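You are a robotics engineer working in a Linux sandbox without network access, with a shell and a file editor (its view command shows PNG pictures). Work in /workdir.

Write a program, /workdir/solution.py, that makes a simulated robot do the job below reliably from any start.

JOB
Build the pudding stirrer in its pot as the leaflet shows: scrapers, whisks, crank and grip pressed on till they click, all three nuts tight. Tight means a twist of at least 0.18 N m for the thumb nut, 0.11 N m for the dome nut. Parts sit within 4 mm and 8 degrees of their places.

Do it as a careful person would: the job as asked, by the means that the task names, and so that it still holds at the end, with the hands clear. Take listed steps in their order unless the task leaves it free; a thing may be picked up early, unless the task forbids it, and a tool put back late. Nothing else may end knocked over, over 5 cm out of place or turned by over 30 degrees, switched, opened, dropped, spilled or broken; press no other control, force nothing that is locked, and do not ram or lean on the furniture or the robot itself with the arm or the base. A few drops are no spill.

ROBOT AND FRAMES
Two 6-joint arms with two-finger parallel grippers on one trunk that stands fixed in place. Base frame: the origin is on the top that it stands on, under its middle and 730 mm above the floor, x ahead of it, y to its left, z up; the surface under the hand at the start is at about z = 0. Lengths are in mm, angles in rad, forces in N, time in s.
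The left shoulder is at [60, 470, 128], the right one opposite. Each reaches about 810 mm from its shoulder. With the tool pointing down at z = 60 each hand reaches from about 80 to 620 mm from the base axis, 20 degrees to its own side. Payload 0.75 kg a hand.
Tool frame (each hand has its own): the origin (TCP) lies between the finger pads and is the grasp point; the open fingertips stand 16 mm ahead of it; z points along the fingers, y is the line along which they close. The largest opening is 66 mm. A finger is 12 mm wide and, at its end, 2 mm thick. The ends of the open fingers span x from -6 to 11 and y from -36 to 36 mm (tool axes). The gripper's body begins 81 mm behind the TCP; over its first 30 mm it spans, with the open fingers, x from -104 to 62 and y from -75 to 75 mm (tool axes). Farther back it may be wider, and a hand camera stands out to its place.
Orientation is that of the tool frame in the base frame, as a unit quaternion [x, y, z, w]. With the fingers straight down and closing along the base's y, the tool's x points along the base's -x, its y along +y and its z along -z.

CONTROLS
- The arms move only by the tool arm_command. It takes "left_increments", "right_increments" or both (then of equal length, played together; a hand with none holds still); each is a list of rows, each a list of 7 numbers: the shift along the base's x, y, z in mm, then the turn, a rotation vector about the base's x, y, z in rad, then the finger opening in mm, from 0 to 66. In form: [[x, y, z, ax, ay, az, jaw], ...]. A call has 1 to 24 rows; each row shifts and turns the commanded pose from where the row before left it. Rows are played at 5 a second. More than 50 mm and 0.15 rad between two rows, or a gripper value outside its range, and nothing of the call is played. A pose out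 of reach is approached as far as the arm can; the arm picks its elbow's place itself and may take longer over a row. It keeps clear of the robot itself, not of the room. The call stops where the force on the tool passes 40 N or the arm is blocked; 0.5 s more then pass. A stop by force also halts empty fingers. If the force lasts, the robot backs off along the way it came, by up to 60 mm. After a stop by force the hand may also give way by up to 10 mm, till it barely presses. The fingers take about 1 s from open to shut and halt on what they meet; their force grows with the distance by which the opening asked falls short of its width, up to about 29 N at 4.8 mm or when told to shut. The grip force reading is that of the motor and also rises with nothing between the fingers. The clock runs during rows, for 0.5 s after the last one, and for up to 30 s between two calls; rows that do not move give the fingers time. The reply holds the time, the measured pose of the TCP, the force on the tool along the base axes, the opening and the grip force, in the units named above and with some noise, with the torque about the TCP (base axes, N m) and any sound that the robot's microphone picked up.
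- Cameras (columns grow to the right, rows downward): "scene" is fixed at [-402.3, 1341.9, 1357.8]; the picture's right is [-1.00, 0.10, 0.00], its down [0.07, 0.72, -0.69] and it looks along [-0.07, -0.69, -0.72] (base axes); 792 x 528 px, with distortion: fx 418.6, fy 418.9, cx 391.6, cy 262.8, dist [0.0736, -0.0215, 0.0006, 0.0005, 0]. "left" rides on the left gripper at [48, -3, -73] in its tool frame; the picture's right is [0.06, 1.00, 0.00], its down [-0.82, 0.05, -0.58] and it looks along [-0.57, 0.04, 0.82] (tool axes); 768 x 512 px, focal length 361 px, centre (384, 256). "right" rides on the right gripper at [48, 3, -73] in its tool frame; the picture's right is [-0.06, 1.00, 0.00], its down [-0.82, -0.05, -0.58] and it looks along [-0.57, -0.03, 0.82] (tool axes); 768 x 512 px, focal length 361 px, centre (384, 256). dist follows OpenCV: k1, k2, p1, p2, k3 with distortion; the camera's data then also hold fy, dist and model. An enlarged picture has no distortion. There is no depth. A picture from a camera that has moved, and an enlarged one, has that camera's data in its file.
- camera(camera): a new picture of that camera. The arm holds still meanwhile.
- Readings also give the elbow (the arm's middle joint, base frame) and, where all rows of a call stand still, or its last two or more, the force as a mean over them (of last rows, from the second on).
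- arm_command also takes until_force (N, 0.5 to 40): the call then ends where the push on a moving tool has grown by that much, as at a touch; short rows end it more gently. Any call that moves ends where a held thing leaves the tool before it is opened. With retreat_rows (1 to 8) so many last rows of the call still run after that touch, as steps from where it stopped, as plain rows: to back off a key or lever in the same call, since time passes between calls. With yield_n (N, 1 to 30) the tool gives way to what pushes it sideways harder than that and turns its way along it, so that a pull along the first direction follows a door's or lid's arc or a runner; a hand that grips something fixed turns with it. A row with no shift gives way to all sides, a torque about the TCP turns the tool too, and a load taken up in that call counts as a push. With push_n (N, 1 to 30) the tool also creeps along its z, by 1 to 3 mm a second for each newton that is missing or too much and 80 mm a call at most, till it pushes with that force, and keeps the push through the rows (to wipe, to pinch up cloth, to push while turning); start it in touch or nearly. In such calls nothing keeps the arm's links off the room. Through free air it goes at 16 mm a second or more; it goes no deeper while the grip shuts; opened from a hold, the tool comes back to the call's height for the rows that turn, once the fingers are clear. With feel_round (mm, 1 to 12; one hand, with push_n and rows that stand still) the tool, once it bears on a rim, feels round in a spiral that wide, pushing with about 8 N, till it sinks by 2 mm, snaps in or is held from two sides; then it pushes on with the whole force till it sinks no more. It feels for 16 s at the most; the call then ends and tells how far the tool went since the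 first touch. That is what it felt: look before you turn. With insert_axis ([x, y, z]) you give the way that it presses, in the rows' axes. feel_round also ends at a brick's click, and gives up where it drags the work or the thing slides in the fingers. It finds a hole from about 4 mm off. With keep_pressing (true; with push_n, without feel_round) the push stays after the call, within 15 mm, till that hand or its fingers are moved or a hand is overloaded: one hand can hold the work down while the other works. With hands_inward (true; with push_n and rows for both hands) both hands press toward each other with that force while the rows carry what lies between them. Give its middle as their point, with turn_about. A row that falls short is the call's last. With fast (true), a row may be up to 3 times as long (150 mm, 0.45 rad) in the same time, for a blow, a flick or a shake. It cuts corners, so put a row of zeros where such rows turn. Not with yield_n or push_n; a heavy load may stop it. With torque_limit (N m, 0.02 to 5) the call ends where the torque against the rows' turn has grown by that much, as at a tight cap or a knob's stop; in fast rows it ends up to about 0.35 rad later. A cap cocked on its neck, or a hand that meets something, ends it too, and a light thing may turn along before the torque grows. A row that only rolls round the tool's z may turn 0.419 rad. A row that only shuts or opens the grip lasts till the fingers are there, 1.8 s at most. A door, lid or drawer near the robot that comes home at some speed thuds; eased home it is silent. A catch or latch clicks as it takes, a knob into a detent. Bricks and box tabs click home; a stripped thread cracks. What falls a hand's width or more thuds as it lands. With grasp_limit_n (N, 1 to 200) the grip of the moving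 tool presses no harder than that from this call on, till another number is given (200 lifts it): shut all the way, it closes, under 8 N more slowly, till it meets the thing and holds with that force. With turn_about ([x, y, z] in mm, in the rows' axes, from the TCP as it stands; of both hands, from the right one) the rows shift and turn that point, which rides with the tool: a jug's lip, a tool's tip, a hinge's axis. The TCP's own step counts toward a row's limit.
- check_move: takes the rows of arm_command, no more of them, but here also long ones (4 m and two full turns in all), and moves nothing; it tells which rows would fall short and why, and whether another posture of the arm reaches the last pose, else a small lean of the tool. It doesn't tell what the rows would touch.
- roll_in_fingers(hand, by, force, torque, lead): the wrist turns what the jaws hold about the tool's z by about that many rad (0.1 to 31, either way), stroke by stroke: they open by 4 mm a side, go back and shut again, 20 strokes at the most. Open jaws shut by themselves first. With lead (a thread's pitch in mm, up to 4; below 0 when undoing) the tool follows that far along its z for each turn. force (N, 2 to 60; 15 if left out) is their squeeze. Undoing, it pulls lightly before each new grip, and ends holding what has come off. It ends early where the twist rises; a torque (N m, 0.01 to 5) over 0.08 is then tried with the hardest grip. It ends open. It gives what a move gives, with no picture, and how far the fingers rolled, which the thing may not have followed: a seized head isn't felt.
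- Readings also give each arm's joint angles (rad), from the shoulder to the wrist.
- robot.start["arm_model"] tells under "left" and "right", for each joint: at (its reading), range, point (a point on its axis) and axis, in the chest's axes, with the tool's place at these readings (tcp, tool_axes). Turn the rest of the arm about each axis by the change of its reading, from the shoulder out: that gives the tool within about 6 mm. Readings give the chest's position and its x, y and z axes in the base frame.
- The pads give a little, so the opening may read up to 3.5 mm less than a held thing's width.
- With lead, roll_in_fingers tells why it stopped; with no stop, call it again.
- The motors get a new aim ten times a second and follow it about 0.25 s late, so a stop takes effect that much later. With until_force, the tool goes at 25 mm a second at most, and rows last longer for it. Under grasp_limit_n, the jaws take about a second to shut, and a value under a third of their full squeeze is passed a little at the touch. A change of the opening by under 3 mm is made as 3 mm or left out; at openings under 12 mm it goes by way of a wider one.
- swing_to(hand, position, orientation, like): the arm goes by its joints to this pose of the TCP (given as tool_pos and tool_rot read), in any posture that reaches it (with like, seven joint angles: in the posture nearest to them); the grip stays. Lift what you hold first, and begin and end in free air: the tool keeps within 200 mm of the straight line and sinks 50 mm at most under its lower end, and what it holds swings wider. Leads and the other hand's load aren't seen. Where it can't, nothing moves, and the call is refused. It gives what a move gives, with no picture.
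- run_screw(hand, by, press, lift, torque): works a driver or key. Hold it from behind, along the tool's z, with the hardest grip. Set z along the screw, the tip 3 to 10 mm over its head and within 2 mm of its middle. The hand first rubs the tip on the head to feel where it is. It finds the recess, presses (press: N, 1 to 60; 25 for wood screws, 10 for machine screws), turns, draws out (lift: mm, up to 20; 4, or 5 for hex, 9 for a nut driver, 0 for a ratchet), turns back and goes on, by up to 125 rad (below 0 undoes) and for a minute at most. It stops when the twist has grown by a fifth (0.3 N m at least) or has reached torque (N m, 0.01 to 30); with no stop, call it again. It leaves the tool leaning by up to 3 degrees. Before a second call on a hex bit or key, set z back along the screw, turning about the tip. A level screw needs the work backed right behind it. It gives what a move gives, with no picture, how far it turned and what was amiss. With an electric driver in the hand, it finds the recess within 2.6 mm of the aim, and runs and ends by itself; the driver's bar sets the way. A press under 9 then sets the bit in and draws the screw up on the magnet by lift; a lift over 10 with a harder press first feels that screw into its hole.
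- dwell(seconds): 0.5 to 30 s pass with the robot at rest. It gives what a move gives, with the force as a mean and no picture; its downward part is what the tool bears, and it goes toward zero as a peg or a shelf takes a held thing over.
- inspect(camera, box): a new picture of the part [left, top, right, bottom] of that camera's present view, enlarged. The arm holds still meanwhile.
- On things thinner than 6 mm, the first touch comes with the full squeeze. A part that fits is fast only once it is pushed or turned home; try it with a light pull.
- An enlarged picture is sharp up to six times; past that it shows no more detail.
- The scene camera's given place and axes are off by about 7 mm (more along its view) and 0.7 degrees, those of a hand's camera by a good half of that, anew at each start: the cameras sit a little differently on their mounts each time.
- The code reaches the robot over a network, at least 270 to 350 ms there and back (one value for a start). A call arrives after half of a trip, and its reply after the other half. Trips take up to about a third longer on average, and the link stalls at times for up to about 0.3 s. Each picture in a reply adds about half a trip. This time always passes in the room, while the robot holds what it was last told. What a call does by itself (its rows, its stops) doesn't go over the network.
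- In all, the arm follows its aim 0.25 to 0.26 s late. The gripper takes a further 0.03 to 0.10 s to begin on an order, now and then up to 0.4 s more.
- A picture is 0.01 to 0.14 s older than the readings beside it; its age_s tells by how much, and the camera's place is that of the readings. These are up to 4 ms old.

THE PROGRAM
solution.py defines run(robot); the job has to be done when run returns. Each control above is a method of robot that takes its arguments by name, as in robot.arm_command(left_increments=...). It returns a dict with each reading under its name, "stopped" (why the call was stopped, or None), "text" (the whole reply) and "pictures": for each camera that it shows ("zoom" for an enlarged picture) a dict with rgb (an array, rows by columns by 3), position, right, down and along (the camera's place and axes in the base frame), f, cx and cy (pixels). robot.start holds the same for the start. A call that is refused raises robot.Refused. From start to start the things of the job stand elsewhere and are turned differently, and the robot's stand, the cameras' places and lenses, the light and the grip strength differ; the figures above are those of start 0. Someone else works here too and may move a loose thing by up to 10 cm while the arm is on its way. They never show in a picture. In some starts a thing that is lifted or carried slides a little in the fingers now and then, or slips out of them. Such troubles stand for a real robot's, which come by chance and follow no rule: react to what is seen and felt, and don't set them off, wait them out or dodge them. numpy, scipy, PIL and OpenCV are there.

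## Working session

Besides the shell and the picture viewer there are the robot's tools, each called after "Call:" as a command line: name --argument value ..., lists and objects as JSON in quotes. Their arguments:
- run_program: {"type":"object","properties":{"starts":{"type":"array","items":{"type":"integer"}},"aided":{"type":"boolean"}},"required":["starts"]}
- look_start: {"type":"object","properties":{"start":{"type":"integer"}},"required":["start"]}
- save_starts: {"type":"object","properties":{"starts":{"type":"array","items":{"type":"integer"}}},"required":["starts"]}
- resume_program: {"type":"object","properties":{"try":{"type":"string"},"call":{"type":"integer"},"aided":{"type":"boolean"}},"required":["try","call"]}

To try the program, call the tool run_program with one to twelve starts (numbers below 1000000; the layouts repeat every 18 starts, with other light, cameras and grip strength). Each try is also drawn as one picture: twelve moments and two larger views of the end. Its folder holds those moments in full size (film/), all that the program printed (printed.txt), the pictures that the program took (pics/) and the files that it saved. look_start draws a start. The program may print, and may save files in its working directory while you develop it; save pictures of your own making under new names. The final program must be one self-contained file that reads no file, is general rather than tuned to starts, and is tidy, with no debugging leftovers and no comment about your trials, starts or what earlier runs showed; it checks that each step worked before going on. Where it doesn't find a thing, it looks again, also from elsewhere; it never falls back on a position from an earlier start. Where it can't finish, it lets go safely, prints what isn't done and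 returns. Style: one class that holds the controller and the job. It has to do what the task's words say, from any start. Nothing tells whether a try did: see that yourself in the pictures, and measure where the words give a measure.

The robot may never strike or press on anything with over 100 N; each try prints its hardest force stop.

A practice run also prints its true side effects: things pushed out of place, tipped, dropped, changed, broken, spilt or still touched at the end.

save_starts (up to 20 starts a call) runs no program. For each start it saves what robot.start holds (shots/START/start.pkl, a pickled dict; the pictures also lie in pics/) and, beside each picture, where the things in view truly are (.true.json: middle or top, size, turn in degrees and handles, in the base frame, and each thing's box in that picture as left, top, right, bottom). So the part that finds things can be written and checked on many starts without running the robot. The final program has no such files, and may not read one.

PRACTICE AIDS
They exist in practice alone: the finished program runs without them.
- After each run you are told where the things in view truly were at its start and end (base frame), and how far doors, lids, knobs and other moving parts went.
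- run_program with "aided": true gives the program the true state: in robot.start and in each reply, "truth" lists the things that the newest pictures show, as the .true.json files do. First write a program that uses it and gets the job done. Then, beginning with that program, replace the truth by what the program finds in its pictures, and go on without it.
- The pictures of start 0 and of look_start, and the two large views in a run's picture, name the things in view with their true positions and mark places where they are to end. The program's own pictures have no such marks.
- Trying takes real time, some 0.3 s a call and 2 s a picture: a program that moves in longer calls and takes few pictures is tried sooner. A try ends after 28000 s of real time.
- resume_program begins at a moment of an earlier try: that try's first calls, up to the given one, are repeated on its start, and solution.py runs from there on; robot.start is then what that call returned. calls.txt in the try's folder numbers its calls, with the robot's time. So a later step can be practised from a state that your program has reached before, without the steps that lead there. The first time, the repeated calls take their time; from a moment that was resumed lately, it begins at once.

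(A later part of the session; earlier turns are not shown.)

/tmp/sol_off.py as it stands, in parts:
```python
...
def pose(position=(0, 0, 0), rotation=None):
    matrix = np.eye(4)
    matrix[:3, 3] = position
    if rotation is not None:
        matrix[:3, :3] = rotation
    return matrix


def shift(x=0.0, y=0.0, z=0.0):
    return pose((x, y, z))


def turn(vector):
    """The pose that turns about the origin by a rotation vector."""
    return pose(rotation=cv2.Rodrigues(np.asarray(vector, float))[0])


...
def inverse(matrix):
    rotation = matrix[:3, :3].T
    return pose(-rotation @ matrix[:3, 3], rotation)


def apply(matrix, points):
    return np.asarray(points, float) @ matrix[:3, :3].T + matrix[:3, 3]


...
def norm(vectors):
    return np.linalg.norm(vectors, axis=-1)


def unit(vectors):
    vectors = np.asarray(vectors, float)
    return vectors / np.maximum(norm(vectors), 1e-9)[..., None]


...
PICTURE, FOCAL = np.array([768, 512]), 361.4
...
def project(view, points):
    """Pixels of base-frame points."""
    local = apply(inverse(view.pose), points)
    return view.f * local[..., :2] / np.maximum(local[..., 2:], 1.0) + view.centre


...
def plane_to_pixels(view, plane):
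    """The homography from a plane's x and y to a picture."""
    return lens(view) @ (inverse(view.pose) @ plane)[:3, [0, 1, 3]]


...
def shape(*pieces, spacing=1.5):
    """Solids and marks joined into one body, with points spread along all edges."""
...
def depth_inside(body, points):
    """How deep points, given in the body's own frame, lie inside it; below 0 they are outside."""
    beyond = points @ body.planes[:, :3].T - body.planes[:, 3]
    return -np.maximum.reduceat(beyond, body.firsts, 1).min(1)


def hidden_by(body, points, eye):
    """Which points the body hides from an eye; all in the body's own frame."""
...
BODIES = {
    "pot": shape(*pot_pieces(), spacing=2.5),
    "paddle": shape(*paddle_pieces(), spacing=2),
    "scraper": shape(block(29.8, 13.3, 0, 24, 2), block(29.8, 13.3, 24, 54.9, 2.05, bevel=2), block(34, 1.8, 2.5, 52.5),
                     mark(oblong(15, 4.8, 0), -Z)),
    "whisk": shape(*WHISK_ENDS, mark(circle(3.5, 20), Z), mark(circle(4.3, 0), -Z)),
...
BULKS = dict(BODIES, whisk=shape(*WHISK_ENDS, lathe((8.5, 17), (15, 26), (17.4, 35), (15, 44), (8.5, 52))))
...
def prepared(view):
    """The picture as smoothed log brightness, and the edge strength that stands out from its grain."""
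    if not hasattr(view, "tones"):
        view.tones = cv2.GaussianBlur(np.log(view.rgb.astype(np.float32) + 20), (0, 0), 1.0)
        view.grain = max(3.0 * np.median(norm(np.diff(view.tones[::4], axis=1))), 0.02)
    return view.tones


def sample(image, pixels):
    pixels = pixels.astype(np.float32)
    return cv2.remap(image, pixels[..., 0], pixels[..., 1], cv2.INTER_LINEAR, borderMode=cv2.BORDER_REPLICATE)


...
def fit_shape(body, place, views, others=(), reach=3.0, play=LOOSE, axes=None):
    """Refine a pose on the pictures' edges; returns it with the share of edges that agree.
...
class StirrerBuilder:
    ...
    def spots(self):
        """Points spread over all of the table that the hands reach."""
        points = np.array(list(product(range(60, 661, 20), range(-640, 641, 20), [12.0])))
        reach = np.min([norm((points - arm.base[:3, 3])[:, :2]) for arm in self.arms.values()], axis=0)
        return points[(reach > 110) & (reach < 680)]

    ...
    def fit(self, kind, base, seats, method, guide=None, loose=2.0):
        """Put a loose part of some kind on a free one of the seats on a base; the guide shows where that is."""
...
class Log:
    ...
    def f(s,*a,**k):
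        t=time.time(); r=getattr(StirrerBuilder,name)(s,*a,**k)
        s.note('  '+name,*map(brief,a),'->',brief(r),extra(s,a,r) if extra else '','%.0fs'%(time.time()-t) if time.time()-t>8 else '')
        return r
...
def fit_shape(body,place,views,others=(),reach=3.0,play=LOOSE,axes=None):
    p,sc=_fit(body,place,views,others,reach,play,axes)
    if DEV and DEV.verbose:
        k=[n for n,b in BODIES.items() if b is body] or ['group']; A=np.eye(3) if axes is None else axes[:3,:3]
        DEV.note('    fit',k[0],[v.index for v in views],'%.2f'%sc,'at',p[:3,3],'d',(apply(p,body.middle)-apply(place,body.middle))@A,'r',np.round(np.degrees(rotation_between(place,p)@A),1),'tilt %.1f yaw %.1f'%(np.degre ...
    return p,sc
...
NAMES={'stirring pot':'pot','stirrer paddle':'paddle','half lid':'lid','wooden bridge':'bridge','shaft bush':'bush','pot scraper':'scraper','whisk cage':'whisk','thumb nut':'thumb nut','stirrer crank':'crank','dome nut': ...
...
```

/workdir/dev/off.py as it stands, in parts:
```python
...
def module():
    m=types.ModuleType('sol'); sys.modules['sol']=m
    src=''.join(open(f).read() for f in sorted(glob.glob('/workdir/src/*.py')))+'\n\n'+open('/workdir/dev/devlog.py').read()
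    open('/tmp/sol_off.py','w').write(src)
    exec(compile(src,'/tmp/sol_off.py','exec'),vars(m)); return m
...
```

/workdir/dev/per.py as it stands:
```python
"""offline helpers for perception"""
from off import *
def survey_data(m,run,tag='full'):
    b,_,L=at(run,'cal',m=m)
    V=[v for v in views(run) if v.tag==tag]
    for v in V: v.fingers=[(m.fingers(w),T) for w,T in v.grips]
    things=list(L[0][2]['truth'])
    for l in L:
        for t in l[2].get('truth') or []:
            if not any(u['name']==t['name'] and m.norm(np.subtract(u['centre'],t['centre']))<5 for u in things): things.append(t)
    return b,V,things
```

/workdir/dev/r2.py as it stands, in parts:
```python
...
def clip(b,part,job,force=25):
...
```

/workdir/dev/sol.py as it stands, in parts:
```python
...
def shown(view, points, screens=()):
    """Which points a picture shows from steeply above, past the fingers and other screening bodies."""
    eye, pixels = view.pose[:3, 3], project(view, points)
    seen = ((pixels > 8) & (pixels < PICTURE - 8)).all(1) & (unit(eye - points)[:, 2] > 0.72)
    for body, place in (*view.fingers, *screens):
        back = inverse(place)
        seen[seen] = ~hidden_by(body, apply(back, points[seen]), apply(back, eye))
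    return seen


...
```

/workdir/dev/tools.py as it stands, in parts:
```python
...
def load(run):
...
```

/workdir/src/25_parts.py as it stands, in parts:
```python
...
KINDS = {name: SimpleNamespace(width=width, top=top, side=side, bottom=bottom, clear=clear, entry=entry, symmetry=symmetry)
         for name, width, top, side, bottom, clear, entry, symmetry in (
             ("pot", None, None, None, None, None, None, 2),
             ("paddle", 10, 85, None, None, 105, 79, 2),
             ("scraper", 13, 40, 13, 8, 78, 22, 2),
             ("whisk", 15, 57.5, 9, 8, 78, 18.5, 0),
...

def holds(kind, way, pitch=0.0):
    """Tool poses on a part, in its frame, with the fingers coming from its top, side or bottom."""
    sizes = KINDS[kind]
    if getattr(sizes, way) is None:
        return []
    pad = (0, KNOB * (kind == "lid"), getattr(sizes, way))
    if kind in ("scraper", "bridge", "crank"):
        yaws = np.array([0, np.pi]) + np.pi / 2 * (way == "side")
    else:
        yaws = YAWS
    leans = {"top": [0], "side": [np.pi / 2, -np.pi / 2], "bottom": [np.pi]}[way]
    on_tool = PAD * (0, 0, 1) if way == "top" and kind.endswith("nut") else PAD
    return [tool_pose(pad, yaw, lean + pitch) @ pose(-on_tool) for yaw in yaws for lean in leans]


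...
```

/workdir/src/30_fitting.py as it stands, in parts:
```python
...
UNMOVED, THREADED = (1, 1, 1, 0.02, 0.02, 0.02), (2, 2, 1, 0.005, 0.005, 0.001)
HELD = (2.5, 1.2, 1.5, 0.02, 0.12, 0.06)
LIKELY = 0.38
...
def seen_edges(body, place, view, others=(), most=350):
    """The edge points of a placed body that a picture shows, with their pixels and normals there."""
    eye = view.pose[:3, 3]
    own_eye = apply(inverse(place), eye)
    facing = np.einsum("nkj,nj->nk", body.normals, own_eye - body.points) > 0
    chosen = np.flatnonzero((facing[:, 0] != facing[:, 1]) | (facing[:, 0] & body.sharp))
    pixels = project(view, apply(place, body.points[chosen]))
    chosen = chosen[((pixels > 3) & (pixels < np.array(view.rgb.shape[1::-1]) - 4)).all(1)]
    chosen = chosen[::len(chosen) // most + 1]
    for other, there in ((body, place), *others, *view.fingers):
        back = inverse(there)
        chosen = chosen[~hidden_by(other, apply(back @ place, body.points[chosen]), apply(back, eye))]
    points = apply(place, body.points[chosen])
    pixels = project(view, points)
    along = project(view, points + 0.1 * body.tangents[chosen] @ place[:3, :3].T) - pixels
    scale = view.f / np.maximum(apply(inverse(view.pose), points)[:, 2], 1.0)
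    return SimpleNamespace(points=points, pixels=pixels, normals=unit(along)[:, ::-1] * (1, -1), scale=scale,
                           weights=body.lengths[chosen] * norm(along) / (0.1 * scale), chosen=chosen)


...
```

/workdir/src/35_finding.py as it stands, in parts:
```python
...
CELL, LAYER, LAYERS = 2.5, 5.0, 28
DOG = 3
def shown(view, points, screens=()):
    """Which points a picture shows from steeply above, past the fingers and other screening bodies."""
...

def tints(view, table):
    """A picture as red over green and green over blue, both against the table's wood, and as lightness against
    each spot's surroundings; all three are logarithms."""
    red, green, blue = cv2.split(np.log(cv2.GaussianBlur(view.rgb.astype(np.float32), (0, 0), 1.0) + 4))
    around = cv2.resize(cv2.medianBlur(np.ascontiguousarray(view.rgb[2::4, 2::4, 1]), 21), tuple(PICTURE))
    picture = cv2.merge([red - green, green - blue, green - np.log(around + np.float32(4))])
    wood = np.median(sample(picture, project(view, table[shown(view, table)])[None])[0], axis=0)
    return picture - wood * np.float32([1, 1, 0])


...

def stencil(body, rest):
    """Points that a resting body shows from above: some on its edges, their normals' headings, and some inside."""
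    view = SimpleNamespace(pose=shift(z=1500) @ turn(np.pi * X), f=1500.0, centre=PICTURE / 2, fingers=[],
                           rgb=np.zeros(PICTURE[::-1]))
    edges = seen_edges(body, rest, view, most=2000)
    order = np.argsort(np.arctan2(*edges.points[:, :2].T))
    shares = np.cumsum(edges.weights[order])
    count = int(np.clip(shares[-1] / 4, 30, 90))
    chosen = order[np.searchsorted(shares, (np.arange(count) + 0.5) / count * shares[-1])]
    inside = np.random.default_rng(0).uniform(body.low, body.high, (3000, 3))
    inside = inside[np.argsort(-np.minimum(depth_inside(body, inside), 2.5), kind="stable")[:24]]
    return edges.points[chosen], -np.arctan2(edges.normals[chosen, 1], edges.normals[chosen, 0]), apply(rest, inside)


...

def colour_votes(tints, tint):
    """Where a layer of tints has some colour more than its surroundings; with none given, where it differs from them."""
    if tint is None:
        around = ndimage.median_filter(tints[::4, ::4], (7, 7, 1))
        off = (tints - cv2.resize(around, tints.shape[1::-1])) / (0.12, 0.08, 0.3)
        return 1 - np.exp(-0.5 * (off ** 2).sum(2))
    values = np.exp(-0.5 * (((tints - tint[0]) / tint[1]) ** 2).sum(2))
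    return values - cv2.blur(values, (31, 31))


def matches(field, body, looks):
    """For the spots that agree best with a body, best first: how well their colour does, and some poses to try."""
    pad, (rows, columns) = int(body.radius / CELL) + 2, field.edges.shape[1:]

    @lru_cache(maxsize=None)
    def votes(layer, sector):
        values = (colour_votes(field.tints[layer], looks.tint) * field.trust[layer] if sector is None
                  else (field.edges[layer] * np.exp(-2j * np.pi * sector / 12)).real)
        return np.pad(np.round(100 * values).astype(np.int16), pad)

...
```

```bash
cd /workdir && python3 - <<'E'
s=open('src/35_finding.py').read()
i=s.index('def tints('); j=s.index('def stencil(')
s=s[:i]+'''def tints(view):
    """By how much each spot of a picture is lighter than its surroundings, as logarithms of red, green and blue."""
    around = cv2.resize(cv2.medianBlur(np.ascontiguousarray(view.rgb[2::4, 2::4]), 21), tuple(PICTURE))
    return np.log((cv2.GaussianBlur(view.rgb.astype(np.float32), (0, 0), 1.0) + 4) / (around + np.float32(4)))


def laid_flat(view, screens):
    """A picture laid flat on the table round the spot under the camera: its weight there, its edges and its tints.

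    An edge is a complex number: its strength, and twice the angle of its normal.
    """
    half, eye = 160, view.pose[:3, 3]
    plane = pose((*(eye[:2] - half * CELL), 0)) @ np.diag([CELL / 2, CELL / 2, 1, 1])
    tones, colours = (cv2.warpPerspective(picture, plane_to_pixels(view, plane), (4 * half, 4 * half),
                                          flags=cv2.INTER_LINEAR | cv2.WARP_INVERSE_MAP, borderMode=cv2.BORDER_REPLICATE)
                      for picture in (prepared(view), tints(view)))
    coarse = apply(plane, np.mgrid[:half // 2, :half // 2, :1].T.reshape(-1, 3) * 8 + (3, 3, 12))
    seen = ndimage.binary_erosion(shown(view, coarse, screens).reshape(half // 2, -1))
    weight = (seen * unit(eye - coarse)[:, 2].reshape(seen.shape) ** STEEP).repeat(4, 0).repeat(4, 1).astype(np.float32)
    edges = ((cv2.Sobel(tones, -1, 1, 0, scale=1 / 8) + 1j * cv2.Sobel(tones, -1, 0, 1, scale=1 / 8)) ** 2).sum(2)
    strength, normal = np.abs(edges), np.exp(0.5j * np.angle(edges))
    here, across = np.indices(edges.shape).transpose(1, 2, 0)[..., ::-1], np.dstack([normal.real, normal.imag])
    crest = (strength > sample(strength, here + across)) & (strength > sample(strength, here - across))
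    edges = ndimage.gaussian_filter(3 * crest * edges / (strength + (GRAIN * view.grain) ** 2), SIG)[::2, ::2]
    edges -= ndimage.gaussian_filter(edges * weight, DOG) / (ndimage.gaussian_filter(weight, DOG) + 0.001)
    return np.dstack([np.ones_like(weight), edges.real, edges.imag, colours[::2, ::2]]) * weight[..., None]


def evidence(views, spots, screens):
    """The level edges and the tints that pictures agree on round some spots, for each layer of height."""
    low = spots[:, :2].min(0) - 40
    size = np.ceil((spots[:, :2].max(0) + 40 - low) / CELL).astype(int)
    sums = np.zeros((LAYERS, size[1], size[0], 6), np.float32)
    for view in views:
        flat, eye = laid_flat(view, screens), view.pose[:3, 3]
        for layer in range(LAYERS):
            scale = eye[2] / (eye[2] - layer * LAYER)
            warp = np.c_[scale * np.eye(2), scale * (low - eye[:2]) / CELL + len(flat) / 2]
            sums[layer] += cv2.warpAffine(flat, warp, tuple(size), flags=cv2.INTER_LINEAR | cv2.WARP_INVERSE_MAP)
    means = sums / (sums[..., :1] + 0.15)
    return SimpleNamespace(low=low, views=views, edges=means[..., 1] + 1j * means[..., 2], tints=means[..., 3:])


'''+s[j:]
i=s.index('def colour_votes('); j=s.index('def matches(')
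s=s[:i]+s[j:]
s=s.replace("colour_votes(field.tints[layer], looks.tint) * field.trust[layer]","np.clip(field.tints[layer] @ looks.tint, -0.5, 1)")
s=s.replace("DOG = 3","DOG, STEEP, GRAIN, SIG = 7, 4, 1.5, 1.4")
open('src/35_finding.py','w').write(s)
E
cat > /tmp/b.py <<'E'
import sys,time; sys.path.insert(0,'/workdir/dev')
from per import *
from itertools import islice
m=module(); N=m.SimpleNamespace; TR=pickle.load(open('dev/truefits.pkl','rb')); exec(sys.argv[1],vars(m))
def uvl(u,v,l): return np.array([u,-u+v+l,-v])
BLACK=uvl(-1,-2,-1)/1.5; BEECH=uvl(0,1,.3)/.17
for run in sorted(TR,reverse=True)[:int(sys.argv[2])]:
    b,V,things=survey_data(m,run); S=b.spots(); pot=[(m.BODIES['pot'],t[1]) for t in TR[run] if t[0]=='pot']
    F=m.evidence(V,S,b.fixtures+pot); out=[]
    for k,tilts,tint,w in (('grip',[0,86],BEECH,.4),('whisk',[0,90],BLACK,.4)):
        body=m.BODIES[k]; inside=m.stencil(body,np.eye(4))[2]; found=[(m.BULKS[t[0]],t[1]) for t in TR[run] if t[0] not in (k,'grip')]
        T=[t for t in things if m.NAMES.get(t['name'])==k]; R=[]
        for i,G in enumerate(islice((G for G in m.matches(F,body,N(tilts=tilts,tint=tint,weight=w,symmetry=0,floors=(0,10))) if all((m.depth_inside(o,m.apply(m.inverse(p)@G[0][0],inside))>-4).mean()<.2 for o,p in found)),8)):
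            c=m.apply(G[0][0],[body.middle]); W=sorted([v for v in V if m.shown(v,c,b.fixtures+pot)[0]],key=lambda v:m.norm(v.pose[:3,3]-c[0]))[:4]
            fits=[(*m.fit_shape(body,p,W,[],4.,(10,10,3,.2,.2,.2)),col) for p,col in G]; j=max(range(len(G)),key=lambda j:fits[j][1]+fits[j][2]); q,sc,col=fits[j]
            R.append((sc+col,sc,i,j,any(m.norm((m.apply(q,body.middle)-t['centre'])[:2])<10 for t in T),m.apply(q,body.middle)))
        R.sort(key=lambda r:-r[0]); f=[r for r in R if not r[4]][0]
        out.append('%s %s | %.0f/%.0f @%d,%d'%(k,' '.join('(%d,%d)%.0f/%.0f'%(r[2],r[3],100*r[0],100*r[1]) for r in [r for r in R if r[4]][:len(T)]),100*f[0],100*f[1],*f[5][:2]))
    print(run[-2:],'  '.join(out),flush=True)
E
(timeout 560 python3 /tmp/b.py "SIG=1.4" 19 > /tmp/o3 & timeout 560 python3 /tmp/b.py "GRAIN=.8;DOG=4" 10 > /tmp/o7; wait); cat /tmp/o3; echo; cat /tmp/o7
```

```text
35 grip (0,0)77/46 | 72/46 @661,-116  whisk (0,0)103/64 (5,0)92/56 | 71/39 @264,564
34 grip (6,0)82/63 | 79/41 @172,326  whisk (2,0)107/68 (4,7)100/68 | 81/49 @236,439
33 grip (2,4)70/43 | 64/34 @277,420  whisk (2,0)107/68 (7,0)87/57 | 78/50 @289,555
32 grip (3,3)74/49 | 68/28 @184,317  whisk (1,0)103/65 (2,0)102/64 | 89/51 @294,414
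31 grip (0,7)108/75 | 80/42 @237,330  whisk (2,0)98/59 (6,4)90/58 | 92/58 @281,539
30 grip (0,0)96/67 | 56/34 @194,179  whisk (5,0)110/70 (3,0)101/61 | 71/35 @325,534
29 grip (1,0)102/70 | 80/42 @187,34  whisk (0,0)94/60 (3,5)82/51 | 71/40 @267,162
28 grip (0,0)89/59 | 67/29 @408,89  whisk (1,0)108/71 (4,0)106/66 | 74/40 @256,273
27 grip (0,0)111/73 | 68/29 @202,452  whisk (1,0)98/61 (0,0)91/56 | 66/34 @217,432
19 grip (2,0)95/61 | 76/37 @490,-298  whisk (2,0)105/65 (0,0)103/65 | 77/46 @317,532
t8 grip (0,2)103/67 | 69/44 @184,-474  whisk (2,3)86/51 | 68/38 @171,-479
t7 grip (1,0)83/55 | 63/31 @195,313  whisk (4,0)101/71 (2,0)87/54 | 91/66 @246,553
t6 grip (2,3)84/56 | 66/29 @427,648  whisk (7,6)92/64 (1,0)79/42 | 71/37 @265,344
t5 grip (0,3)75/55 | 54/23 @442,40  whisk (2,0)104/71 | 86/55 @274,374
t4 grip (4,1)62/40 | 105/71 @145,214  whisk (5,0)104/67 (0,4)93/60 | 82/54 @292,454
t3 grip (0,0)83/55 | 66/36 @358,261  whisk (0,0)106/67 (5,0)80/50 | 91/57 @338,254
t2 grip (0,1)107/68 | 68/28 @133,580  whisk (1,0)108/73 (3,0)103/63 | 81/47 @193,95
t1 grip  | 57/28 @506,75  whisk (5,0)92/62 (6,4)70/48 | 99/61 @335,560
t0 grip (0,0)102/65 | 65/33 @535,628  whisk (0,0)98/66 (3,5)61/42 | 71/45 @311,423

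35 grip (0,0)77/46 | 72/46 @661,-116  whisk (0,0)103/64 (5,0)92/56 | 73/41 @315,559
34 grip (7,0)82/63 | 79/41 @172,326  whisk (2,1)107/68 (3,7)100/68 | 81/49 @236,439
33 grip (1,1)68/39 | 64/34 @277,420  whisk (1,0)107/68 | 78/50 @289,555
32 grip (1,1)74/49 | 68/28 @184,317  whisk (1,0)103/65 (3,0)102/64 | 89/51 @294,414
31 grip (0,5)108/75 | 80/42 @237,330  whisk (2,0)98/59 (7,4)90/58 | 92/58 @281,539
30 grip (0,0)96/67 | 59/36 @195,181  whisk (4,0)110/70 (3,0)101/61 | 67/37 @319,564
29 grip (1,3)101/70 | 80/42 @187,34  whisk (0,0)94/60 (3,3)82/51 | 71/40 @267,162
28 grip (0,0)89/59 | 67/29 @408,89  whisk (1,0)108/71 (3,0)106/66 | 74/40 @256,273
27 grip (0,0)111/73 | 67/28 @196,450  whisk (0,0)98/61 (1,0)91/56 | 65/36 @342,328
19 grip (3,0)95/61 | 76/37 @490,-298  whisk (1,0)105/65 (0,0)103/65 | 77/46 @317,532
```

```bash
cd /workdir && cat > src/35_finding.py <<'E'
# ---------------------------------------------------------------- finding shapes

CELL, LAYER, LAYERS = 2.5, 5.0, 28


def shown(view, points, screens=()):
    """Which points a picture shows from steeply above, past the fingers and other screening bodies."""
    eye, pixels = view.pose[:3, 3], project(view, points)
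    seen = ((pixels > 3) & (pixels < PICTURE - 3)).all(1) & (unit(eye - points)[:, 2] > 0.72)
    for body, place in (*view.fingers, *screens):
        back = inverse(place)
        seen[seen] = ~hidden_by(body, apply(back, points[seen]), apply(back, eye))
    return seen


def crests(tones, grain, spread):
    """A picture's edges, blurred a little. Each is a complex number: its strength, and twice the angle of its normal."""
    edges = ((cv2.Sobel(tones, -1, 1, 0, scale=1 / 8) + 1j * cv2.Sobel(tones, -1, 0, 1, scale=1 / 8)) ** 2).sum(2)
    strength, angle = np.abs(edges), np.angle(edges) / 2
    here, across = np.dstack(np.indices(edges.shape)[::-1]), np.dstack([np.cos(angle), np.sin(angle)])
    edges *= (strength > sample(strength, here + across)) & (strength > sample(strength, here - across))
    return ndimage.gaussian_filter(2.2 * spread * edges / (strength + grain ** 2), spread)


def tints(view):
    """By how much each spot of a picture is lighter than its surroundings, as logarithms of red, green and blue."""
    around = cv2.resize(cv2.medianBlur(np.ascontiguousarray(view.rgb[2::4, 2::4]), 21), tuple(PICTURE))
    return np.log((cv2.GaussianBlur(view.rgb.astype(np.float32), (0, 0), 1.0) + 4) / (around + np.float32(4)))


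def laid_flat(view, screens):
    """A picture laid flat on the table round the spot under the camera: its weight there, its edges and its tints."""
    half, eye = 160, view.pose[:3, 3]
    plane = pose((*(eye[:2] - half * CELL), 0)) @ np.diag([CELL / 2, CELL / 2, 1, 1])
    tones, colours = (cv2.warpPerspective(picture, plane_to_pixels(view, plane), (4 * half, 4 * half),
                                          flags=cv2.INTER_LINEAR | cv2.WARP_INVERSE_MAP, borderMode=cv2.BORDER_REPLICATE)
                      for picture in (prepared(view), tints(view)))
    coarse = apply(plane, np.mgrid[:half // 2, :half // 2, :1].T.reshape(-1, 3) * 8 + (3, 3, 12))
    seen = ndimage.binary_erosion(shown(view, coarse, screens).reshape(half // 2, -1))
    weight = (seen * unit(eye - coarse)[:, 2].reshape(seen.shape) ** 4).repeat(4, 0).repeat(4, 1).astype(np.float32)
    edges = crests(tones, 1.5 * view.grain, 1.4)[::2, ::2]
    edges -= ndimage.gaussian_filter(edges * weight, 7) / (ndimage.gaussian_filter(weight, 7) + 0.001)
    return np.dstack([np.ones_like(weight), edges.real, edges.imag, colours[::2, ::2]]) * weight[..., None]


def evidence(views, spots, screens):
    """The level edges and the tints that pictures agree on round some spots, for each layer of height."""
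    low = spots[:, :2].min(0) - 40
    size = np.ceil((spots[:, :2].max(0) + 40 - low) / CELL).astype(int)
    sums = np.zeros((LAYERS, size[1], size[0], 6), np.float32)
    for view in views:
        flat, eye = laid_flat(view, screens), view.pose[:3, 3]
        for layer in range(LAYERS):
            scale = eye[2] / (eye[2] - layer * LAYER)
            warp = np.c_[scale * np.eye(2), scale * (low - eye[:2]) / CELL + len(flat) / 2]
            sums[layer] += cv2.warpAffine(flat, warp, tuple(size), flags=cv2.INTER_LINEAR | cv2.WARP_INVERSE_MAP)
    means = sums / (sums[..., :1] + 0.15)
    return SimpleNamespace(low=low, views=views, screens=screens, edges=means[..., 1] + 1j * means[..., 2],
                           tints=means[..., 3:])


def stencil(body, rest):
    """Evenly spread points on the edges that a resting body shows from above, and the headings of their normals."""
    view = SimpleNamespace(pose=shift(z=1500) @ turn(np.pi * X), f=1500.0, centre=PICTURE / 2, fingers=[])
    edges = seen_edges(body, rest, view, most=2000)
    order = np.argsort(np.arctan2(*edges.points[:, :2].T))
    shares = np.cumsum(edges.weights[order])
    count = int(np.clip(shares[-1] / 4, 30, 90))
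    chosen = order[np.searchsorted(shares, (np.arange(count) + 0.5) / count * shares[-1])]
    return edges.points[chosen], -np.arctan2(edges.normals[chosen, 1], edges.normals[chosen, 0])


@lru_cache(maxsize=None)
def core(kind):
    """Some points well inside a part."""
    body = BODIES[kind]
    points = np.random.default_rng(0).uniform(body.low, body.high, (3000, 3))
    return points[np.argsort(-np.minimum(depth_inside(body, points), 2.5), kind="stable")[:24]]


def rests(kind, floors):
    """The ways in which a part can lie with its middle over the origin: pairs of a pose and the yaws to turn that by."""
    body, symmetry = BODIES[kind], KINDS[kind].symmetry
    for tilt, floor in product(LOOKS[kind].tilts, floors):
        tilted = turn(np.radians(tilt) * X)
        period = 2 * np.pi if tilt % 180 else symmetry and 2 * np.pi / symmetry
        yield (shift(*-apply(tilted, body.middle)[:2], floor - apply(tilted, body.corners)[:, 2].min()) @ tilted,
               np.linspace(0, period, int(period * body.radius / 5.5) + 1, endpoint=False))


def matches(field, kind, floors):
    """The poses of a part that agree best with the evidence, best first."""
    body, tint = BODIES[kind], LOOKS[kind].tint
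    pad, (rows, columns) = int(body.radius / CELL) + 2, field.edges.shape[1:]

    @lru_cache(maxsize=None)
    def votes(layer, sector):
        values = (0.4 * np.clip(field.tints[layer] @ tint, -0.5, 1) if sector is None
                  else (field.edges[layer] * np.exp(-2j * np.pi * sector / 12)).real)
        return np.pad(np.round(100 * values).astype(np.int16), pad)

    def mean_vote(points, sectors):
        total = np.zeros((rows, columns), np.int16)
        for (x, y, z), sector in zip(np.round(points / (CELL, CELL, LAYER)).astype(int), sectors):
            total += votes(min(z, LAYERS - 1), sector)[pad + y:pad + y + rows, pad + x:pad + x + columns]
        return total / np.float32(len(points))

    best, which, places = np.zeros((rows, columns)), np.zeros((rows, columns), int), []
    for rest, yaws in rests(kind, floors):
        outline, normals = stencil(body, rest)
        for yaw in yaws:
            score = (mean_vote(apply(turn(yaw * Z), outline), np.round((normals + yaw) * 12 / np.pi).astype(int) % 12)
                     + mean_vote(apply(turn(yaw * Z) @ rest, core(kind)), [None] * len(core(kind))))
            which[score > best] = len(places)
            best = np.maximum(best, score)
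            places.append(turn(yaw * Z) @ rest)
    peaks = np.argwhere((best == ndimage.maximum_filter(best, 11)) & (best > 0))
    return [shift(*field.low + CELL * np.array([column, row])) @ places[which[row, column]]
            for row, column in peaks[np.argsort(-best[tuple(peaks.T)])[:100]]]


def sweep(kind, spot, views, floors, others):
    """Fit a part that lies anyhow near a spot; returns its pose and the share of edges that agree."""
    body, found = BODIES[kind], []
    steps = np.array(list(product(np.arange(-14, 15, 2), np.arange(-14, 15, 2), [0])))
    maps = [crests(prepared(view), view.grain, max(1.2 * view.f / norm(spot - view.pose[:3, 3]), 1.2)) for view in views]
    maps = [np.dstack([edges.real, edges.imag]) for edges in maps]
    offsets = [project(view, spot + steps) - project(view, spot) for view in views]
    for rest, yaws in rests(kind, floors):
        for yaw in yaws:
            place, scores = shift(*spot[:2]) @ turn(yaw * Z) @ rest, np.zeros(len(steps))
            for view, picture, offset in zip(views, maps, offsets):
                edges = seen_edges(body, place, view, most=120)
                if len(edges.points) > 4:
                    angles = 2 * np.arctan2(*edges.normals.T[::-1])
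                    weights = np.c_[np.cos(angles), np.sin(angles)] * edges.weights[:, None] / edges.weights.sum()
                    scores += np.tensordot(sample(picture, edges.pixels + offset[:, None]), weights)
            found.append((scores.max(), pose(steps[scores.argmax()]) @ place))
    guesses = []
    for _, place in sorted(found, key=lambda item: -item[0]):
        if len(guesses) < 4 and all(np.abs(place - other)[:3, :3].max() > 0.35 for other in guesses):
            guesses.append(place)
    return max((fit_shape(body, place, views, others, 3.5, RESTING) for place in guesses), key=lambda fit: fit[1])


def colour_score(kind, place, views):
    """How well the pictures show a part's colour where it is placed, up to 1."""
    inside = apply(place, core(kind))
    return np.mean([np.clip(sample(tints(view), project(view, inside)[None]) @ LOOKS[kind].tint, -0.5, 1) for view in views])


def overlaps(kind, place, others):
    """Whether a placed part would lie within one of some other placed bodies."""
    return any((depth_inside(body, apply(inverse(there) @ place, core(kind))) > -4).mean() > 0.2 for body, there in others)


def candidates(field, kind, others, count):
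    """Where a part may lie beside some other placed bodies: some pairs of score and pose, best first."""
    body, floors, found = BODIES[kind], LOOKS[kind].floors, []
    for place in [place for place in matches(field, kind, floors) if not overlaps(kind, place, others)][:count]:
        middle = apply(place, body.middle)
        views = sorted((view for view in field.views if shown(view, middle[None], field.screens)[0]),
                       key=lambda view: norm(view.pose[:3, 3] - middle))[:4]
        if views:
            place, score = (sweep(kind, middle, views, floors, ()) if len(LOOKS[kind].tilts) > 1
                            else fit_shape(body, place, views, (), 4.0, RESTING))
            found.append((score + 0.4 * colour_score(kind, place, views), place, score))
    return sorted((item for item in found if not overlaps(kind, item[1], others)), key=lambda item: -item[0])


E
python3 - <<'E'
s=open('/workdir/src/30_fitting.py').read()
s=s.replace("HELD = (2.5, 1.2, 1.5, 0.02, 0.12, 0.06)","HELD, RESTING = (2.5, 1.2, 1.5, 0.02, 0.12, 0.06), (10, 10, 4, 0.2, 0.2, 0.2)")
s=s.replace("(pixels < np.array(view.rgb.shape[1::-1]) - 4)","(pixels < PICTURE - 4)")
open('/workdir/src/30_fitting.py','w').write(s)
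s=open('/workdir/src/25_parts.py').read()
s=s.replace('''

def holds(kind''','''
# count: how many there are. tilts: in degrees, at which it can lie. floors: the heights at which it may be found.
# tint: what its red, green and blue are weighed by, so that it comes out at about 1 against its surroundings.
PLAIN, GREY, BLACK, WHITE = (0, 0, 0), (-0.8, 0, 1.3), (-0.7, -1.3, 1.3), (-0.8, 0, 1.5)
RED, BRASS, BEECH = (1.2, -1.2, 0), (0, 1.6, -1.6), (0, 7.6, -5.9)
LOOKS = {name: SimpleNamespace(count=count, tilts=tilts, floors=floors, tint=np.float32(tint))
         for name, count, tilts, floors, tint in (
             ("pot", 1, [0], [0], PLAIN),
             ("paddle", 1, [0], [0, 10], GREY),
             ("bridge", 1, [0], [0, 10, 18], PLAIN),
             ("lid", 2, [0], [0, 10], PLAIN),
             ("crank", 1, [0], [0, 10], GREY),
             ("scraper", 2, [0, 90], [0, 10], RED),
             ("thumb nut", 2, [0, 90], [0, 10], BRASS),
             ("bush", 1, [0, 90, 180], [0, 10], WHITE),
             ("dome nut", 1, [0, 90, 180], [0, 10], BLACK),
             ("whisk", 2, [0, 90], [0, 10], BLACK),
             ("grip", 1, [0, 86], [0, 10], BEECH))}


def holds(kind''')
open('/workdir/src/25_parts.py','w').write(s)
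E
python3 - <<'E'
import sys; sys.path.insert(0,'/workdir/dev')
from per import *
print(set(v.rgb.shape for v in views('runs/034_start4')[:400:5]))
E
cat > /tmp/b.py <<'E'
import sys,time; sys.path.insert(0,'/workdir/dev')
from per import *
m=module(); m.fit_shape=m._fit
for run in sys.argv[1:]:
    b,V,things=survey_data(m,run); S=b.spots(); t0=time.time()
    F=m.evidence(V,S,b.fixtures); out=[]; found=[]; ims=[]
    for k,L in m.LOOKS.items():
        body=m.BODIES[k]; T=[t for t in things if m.NAMES.get(t['name'])==k]
        R=m.candidates(F,k,found,L.count+(2 if len(L.tilts)==1 else 7)); txt=[]
        for n in range(L.count):
            if not R: txt.append('NONE'); continue
            s,p,e=R[0]; found.append((m.BULKS[k],p)); R=[r for r in R[1:] if not m.overlaps(k,r[1],found[-1:])]
            t=min(T,key=lambda t:m.norm(m.apply(p,body.middle)-t['centre'])); bad=m.norm((m.apply(p,body.middle)-t['centre'])[:2])>10
            txt.append('%s%.0f/%.0f%s'%('WRONG' if bad else '',100*s,100*e,'T' if abs(np.degrees(np.arccos(p[2,2]))-t['tilt'])>8 else ''))
        if k=='pot': F=m.evidence(V,S,b.fixtures+found)
        out.append('%s %s|%.0f'%(k[:4],','.join(txt),100*R[0][0] if R else 0))
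    print(run[-2:],'%.0fs'%(time.time()-t0),' '.join(out[1:]),flush=True)
E
(ls -d runs/036*; ls -d runs/035*) | timeout 570 xargs -n10 -P2 python3 /tmp/b.py | sort
```

```text
{(512, 768, 3), (528, 792, 3)}
19 38s padd 89/70|39 brid 75/75|33 lid 75/75,74/74|41 cran 90/68|45 scra 123/83,99/64|53 thum 116/77,116/80|60 bush 114/83|66 dome 122/82|102 whis 104/65,103/65|0 grip 97/61|77
27 32s padd 95/67|47 brid 78/78|47 lid 84/84,82/82|40 cran 102/77|0 scra 104/65,101/62|61 thum 122/84,112/73|71 bush 103/78|74 dome 113/76|79 whis 93/56,78/48T|43 grip 110/73|61
28 31s padd 90/71|35 brid 82/82|46 lid 87/87,84/84|30 cran 101/74|0 scra 115/77,109/74T|46 thum 124/87,123/87|60 bush 116/83|81 dome 115/75|84 whis WRONG72/43,WRONG70/42|61 grip 88/59|47
29 30s padd 92/69|40 brid 81/81|45 lid 85/85,85/85|48 cran 111/81|0 scra 109/72,105/66|54 thum 117/83,113/77|62 bush 103/74|70 dome 114/77|78 whis 92/60,WRONG57/44T|54 grip 97/70|73
30 33s padd 102/75|46 brid 67/67|33 lid 80/80,79/79|0 cran 96/66|0 scra 111/71,103/66|53 thum 119/82,108/70|60 bush 97/68|85 dome 110/75|94 whis 110/70,99/61|37 grip 96/67|43
31 31s padd 100/73|42 brid 86/86|35 lid 83/83,80/80|32 cran 97/78|0 scra 120/82,110/83|54 thum 116/82,114/75|76 bush 112/84|82 dome 117/80|86 whis 94/58,WRONG73/55T|37 grip 109/76|53
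32 31s padd 89/69|46 brid 79/79|32 lid 88/88,83/83|43 cran 102/74|53 scra 93/70,83/67|49 thum 127/88,121/84|53 bush 107/80|85 dome 115/80|89 whis 105/67,100/64|0 grip 73/49|60
33 27s padd 89/65|42 brid 77/77|0 lid 87/87,78/78|0 cran 92/68|46 scra 115/77,101/68|47 thum 120/85,117/82|64 bush 107/74|82 dome 119/82|93 whis 103/66,99/64|75 grip 71/49|65
34 28s padd 107/74|42 brid 76/76|33 lid 80/80,79/79|29 cran 105/74|78 scra 104/73,96/65|54 thum 126/90,123/86|75 bush 107/71|96 dome 120/80|93 whis 107/68,WRONG69/45|59 grip 82/64|61
35 29s padd 88/68|34 brid 83/83|29 lid 86/86,85/85|29 cran 97/73|0 scra 96/65,86/60|50 thum 123/84,114/78|49 bush 104/82|65 dome 112/79|96 whis 104/64T,91/56|26 grip 77/46|64
t0 27s padd 87/70|45 brid 78/78|56 lid 87/87,80/80|40 cran 93/67|0 scra 110/72,105/70|55 thum 123/86,122/84|62 bush 86/73|74 dome 114/77|82 whis 98/66,WRONG76/59|58 grip 102/65|82
t1 23s padd 96/66|39 brid 78/78|0 lid 81/81,72/72|39 cran 92/72|0 scra 112/81,107/67T|56 thum 122/85,120/83|53 bush 101/84|79 dome 118/81|106 whis WRONG101/61,89/61|18 grip WRONG56/26T|51
t2 23s padd 88/69|48 brid 85/85|54 lid 82/82,80/80|47 cran 98/75|0 scra 111/73,100/66|54 thum 120/85,114/77|77 bush WRONG102/78T|83 dome 124/88|100 whis 106/73,102/64|69 grip 106/66|75
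t3 20s padd 90/69|48 brid 83/83|46 lid 82/82,76/76|52 cran 90/68|0 scra 105/73,94/58|59 thum 119/82,114/77|67 bush 107/80|59 dome 111/77|82 whis 107/67,102/65|45 grip 74/53T|61
t4 20s padd 90/69|36 brid 71/71|46 lid 85/85,78/78|47 cran 88/62|73 scra 117/78,105/67|55 thum 122/85,122/90|66 bush 87/71T|87 dome 117/77T|99 whis 92/56,WRONG72/42|50 grip 65/40|48
t5 23s padd 71/60|34 brid 81/81|0 lid 79/79,73/73|44 cran 90/67|0 scra 98/73,90/61|49 thum 111/82,WRONG62/81T|61 bush 108/76|75 dome WRONG96/63T|94 whis 107/71,101/71|44 grip WRONG56/27|56
t6 22s padd 74/56|0 brid 75/75|0 lid 78/78,74/74|49 cran 93/62|0 scra 93/61,90/59|56 thum 115/79,114/77|60 bush 101/72|95 dome WRONG101/62T|94 whis 99/64,WRONG78/42T|65 grip WRONG90/64T|83
t7 23s padd 83/68|41 brid 77/77|54 lid 84/84,84/84|36 cran 100/77|0 scra 110/72,94/68|52 thum 123/88,WRONG57/56T|56 bush 107/82T|80 dome 122/86|90 whis 111/75,102/71|37 grip 83/55|59
t8 23s padd 86/61|42 brid 77/77|0 lid 79/79,75/75|0 cran 89/64|0 scra 91/55,86/52|55 thum 112/72,108/69|68 bush WRONG97/57T|96 dome 113/78|80 whis WRONG62/49T,WRONG57/40|50 grip 106/67T|71
```

```bash
cd /workdir && cp /tmp/b.py dev/evalp.py && cat > /tmp/c.py <<'E'
import sys,time; sys.path.insert(0,'/workdir/dev')
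from per import *
m=module(); m.fit_shape=m._fit; TR=pickle.load(open('dev/truefits.pkl','rb')); k=sys.argv[1]; body=m.BODIES[k]
for run in sys.argv[2:]:
    b,V,things=survey_data(m,run); S=b.spots(); pot=[(m.BULKS['pot'],t[1]) for t in TR[run] if t[0]=='pot']
    F=m.evidence(V,S,b.fixtures+pot); found=[(m.BULKS[t[0]],t[1]) for t in TR[run] if t[0] not in (k,'grip')]
    print(run,[(m.apply(t[1],body.middle).round().tolist(),t[1][:3,2].round(2).tolist(),round(t[2],2)) for t in TR[run] if t[0]==k])
    for p in [p for p in m.matches(F,k,[0,10]) if not m.overlaps(k,p,found)][:9]:
        c=m.apply(p,body.middle); W=sorted((v for v in V if m.shown(v,c[None],F.screens)[0]),key=lambda v:m.norm(v.pose[:3,3]-c))[:4]
        q,sc=m.sweep(k,c,W,[0,10],()); print('  ',c.round(),p[:3,2],'->',m.apply(q,body.middle).round(),q[:3,2],'%.2f'%sc,len(W))
E
python3 /tmp/c.py whisk runs/036_start28 runs/036_start34
```

```text
runs/036_start28 [([278.0, 280.0, 25.0], [0.89, 0.45, 0.02], np.float64(0.71)), ([196.0, 408.0, 14.0], [1.0, -0.02, 0.0], np.float64(0.65))]
   [255. 270.  41.] [0. 0. 1.] -> [247. 284.   9.] [-0.35  0.93  0.07] 0.34 4
   [238. 262.  18.] [-0.93 -0.37  0.  ] -> [233. 273.   7.] [1.   0.07 0.01] 0.43 4
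   [300. 292.  41.] [0. 0. 1.] -> [285. 300.  19.] [-0.15  0.99 -0.03] 0.42 4
   [278. 282.  18.] [0.96 0.29 0.  ] -> [275. 296.  18.] [-0.54  0.83 -0.16] 0.45 4
   [155. 408.  18.] [-1.   -0.04  0.  ] -> [154. 407.  13.] [-1.   -0.07 -0.05] 0.42 3
   [198. 408.  18.] [ 1.   -0.04  0.  ] -> [210. 393.  12.] [ 0.23 -0.97 -0.03] 0.44 3
   [172. 390.   8.] [ 0. -1.  0.] -> [177. 393.  22.] [ 0.2  -0.95  0.24] 0.31 3
   [260. 252.  18.] [ 0.17 -0.99  0.  ] -> [259. 254.  24.] [ 0.16 -0.98 -0.13] 0.43 4
   [247. 288.  18.] [-0.41  0.91  0.  ] -> [239. 283.  11.] [ 0.98 -0.05  0.18] 0.38 4
runs/036_start34 [([276.0, 452.0, 26.0], [0.95, 0.31, 0.01], np.float64(0.7)), ([353.0, 559.0, 16.0], [-0.37, 0.86, -0.34], np.float64(0.68))]
   [252. 445.  31.] [0. 0. 1.] -> [268. 433.  20.] [-0.17 -0.98 -0.1 ] 0.45 4
   [235. 438.  18.] [-0.93 -0.37  0.  ] -> [233. 442.  19.] [0.98 0.13 0.12] 0.35 4
   [355. 560.   8.] [-0.41  0.91  0.  ] -> [346. 555.  22.] [-0.68  0.72 -0.14] 0.49 3
   [358. 542.  41.] [0. 0. 1.] -> [353. 559.  17.] [-0.37  0.86 -0.34] 0.68 3
   [375. 522.  18.] [ 0.63 -0.78  0.  ] -> [372. 523.  25.] [ 0.5  -0.86  0.1 ] 0.46 3
   [275. 452.  18.] [0.96 0.29 0.  ] -> [286. 446.   5.] [ 0.27 -0.96 -0.1 ] 0.42 4
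   [378. 552.  18.] [0.8  0.59 0.  ] -> [379. 565.   7.] [-0.99  0.11 -0.05] 0.41 3
   [300. 440.  18.] [ 0.85 -0.52  0.  ] -> [285. 440.  17.] [-0.06  0.99 -0.08] 0.42 4
   [248. 465.  18.] [-0.25  0.97  0.  ] -> [262. 470.  20.] [-0.82  0.57  0.07] 0.42 4
```

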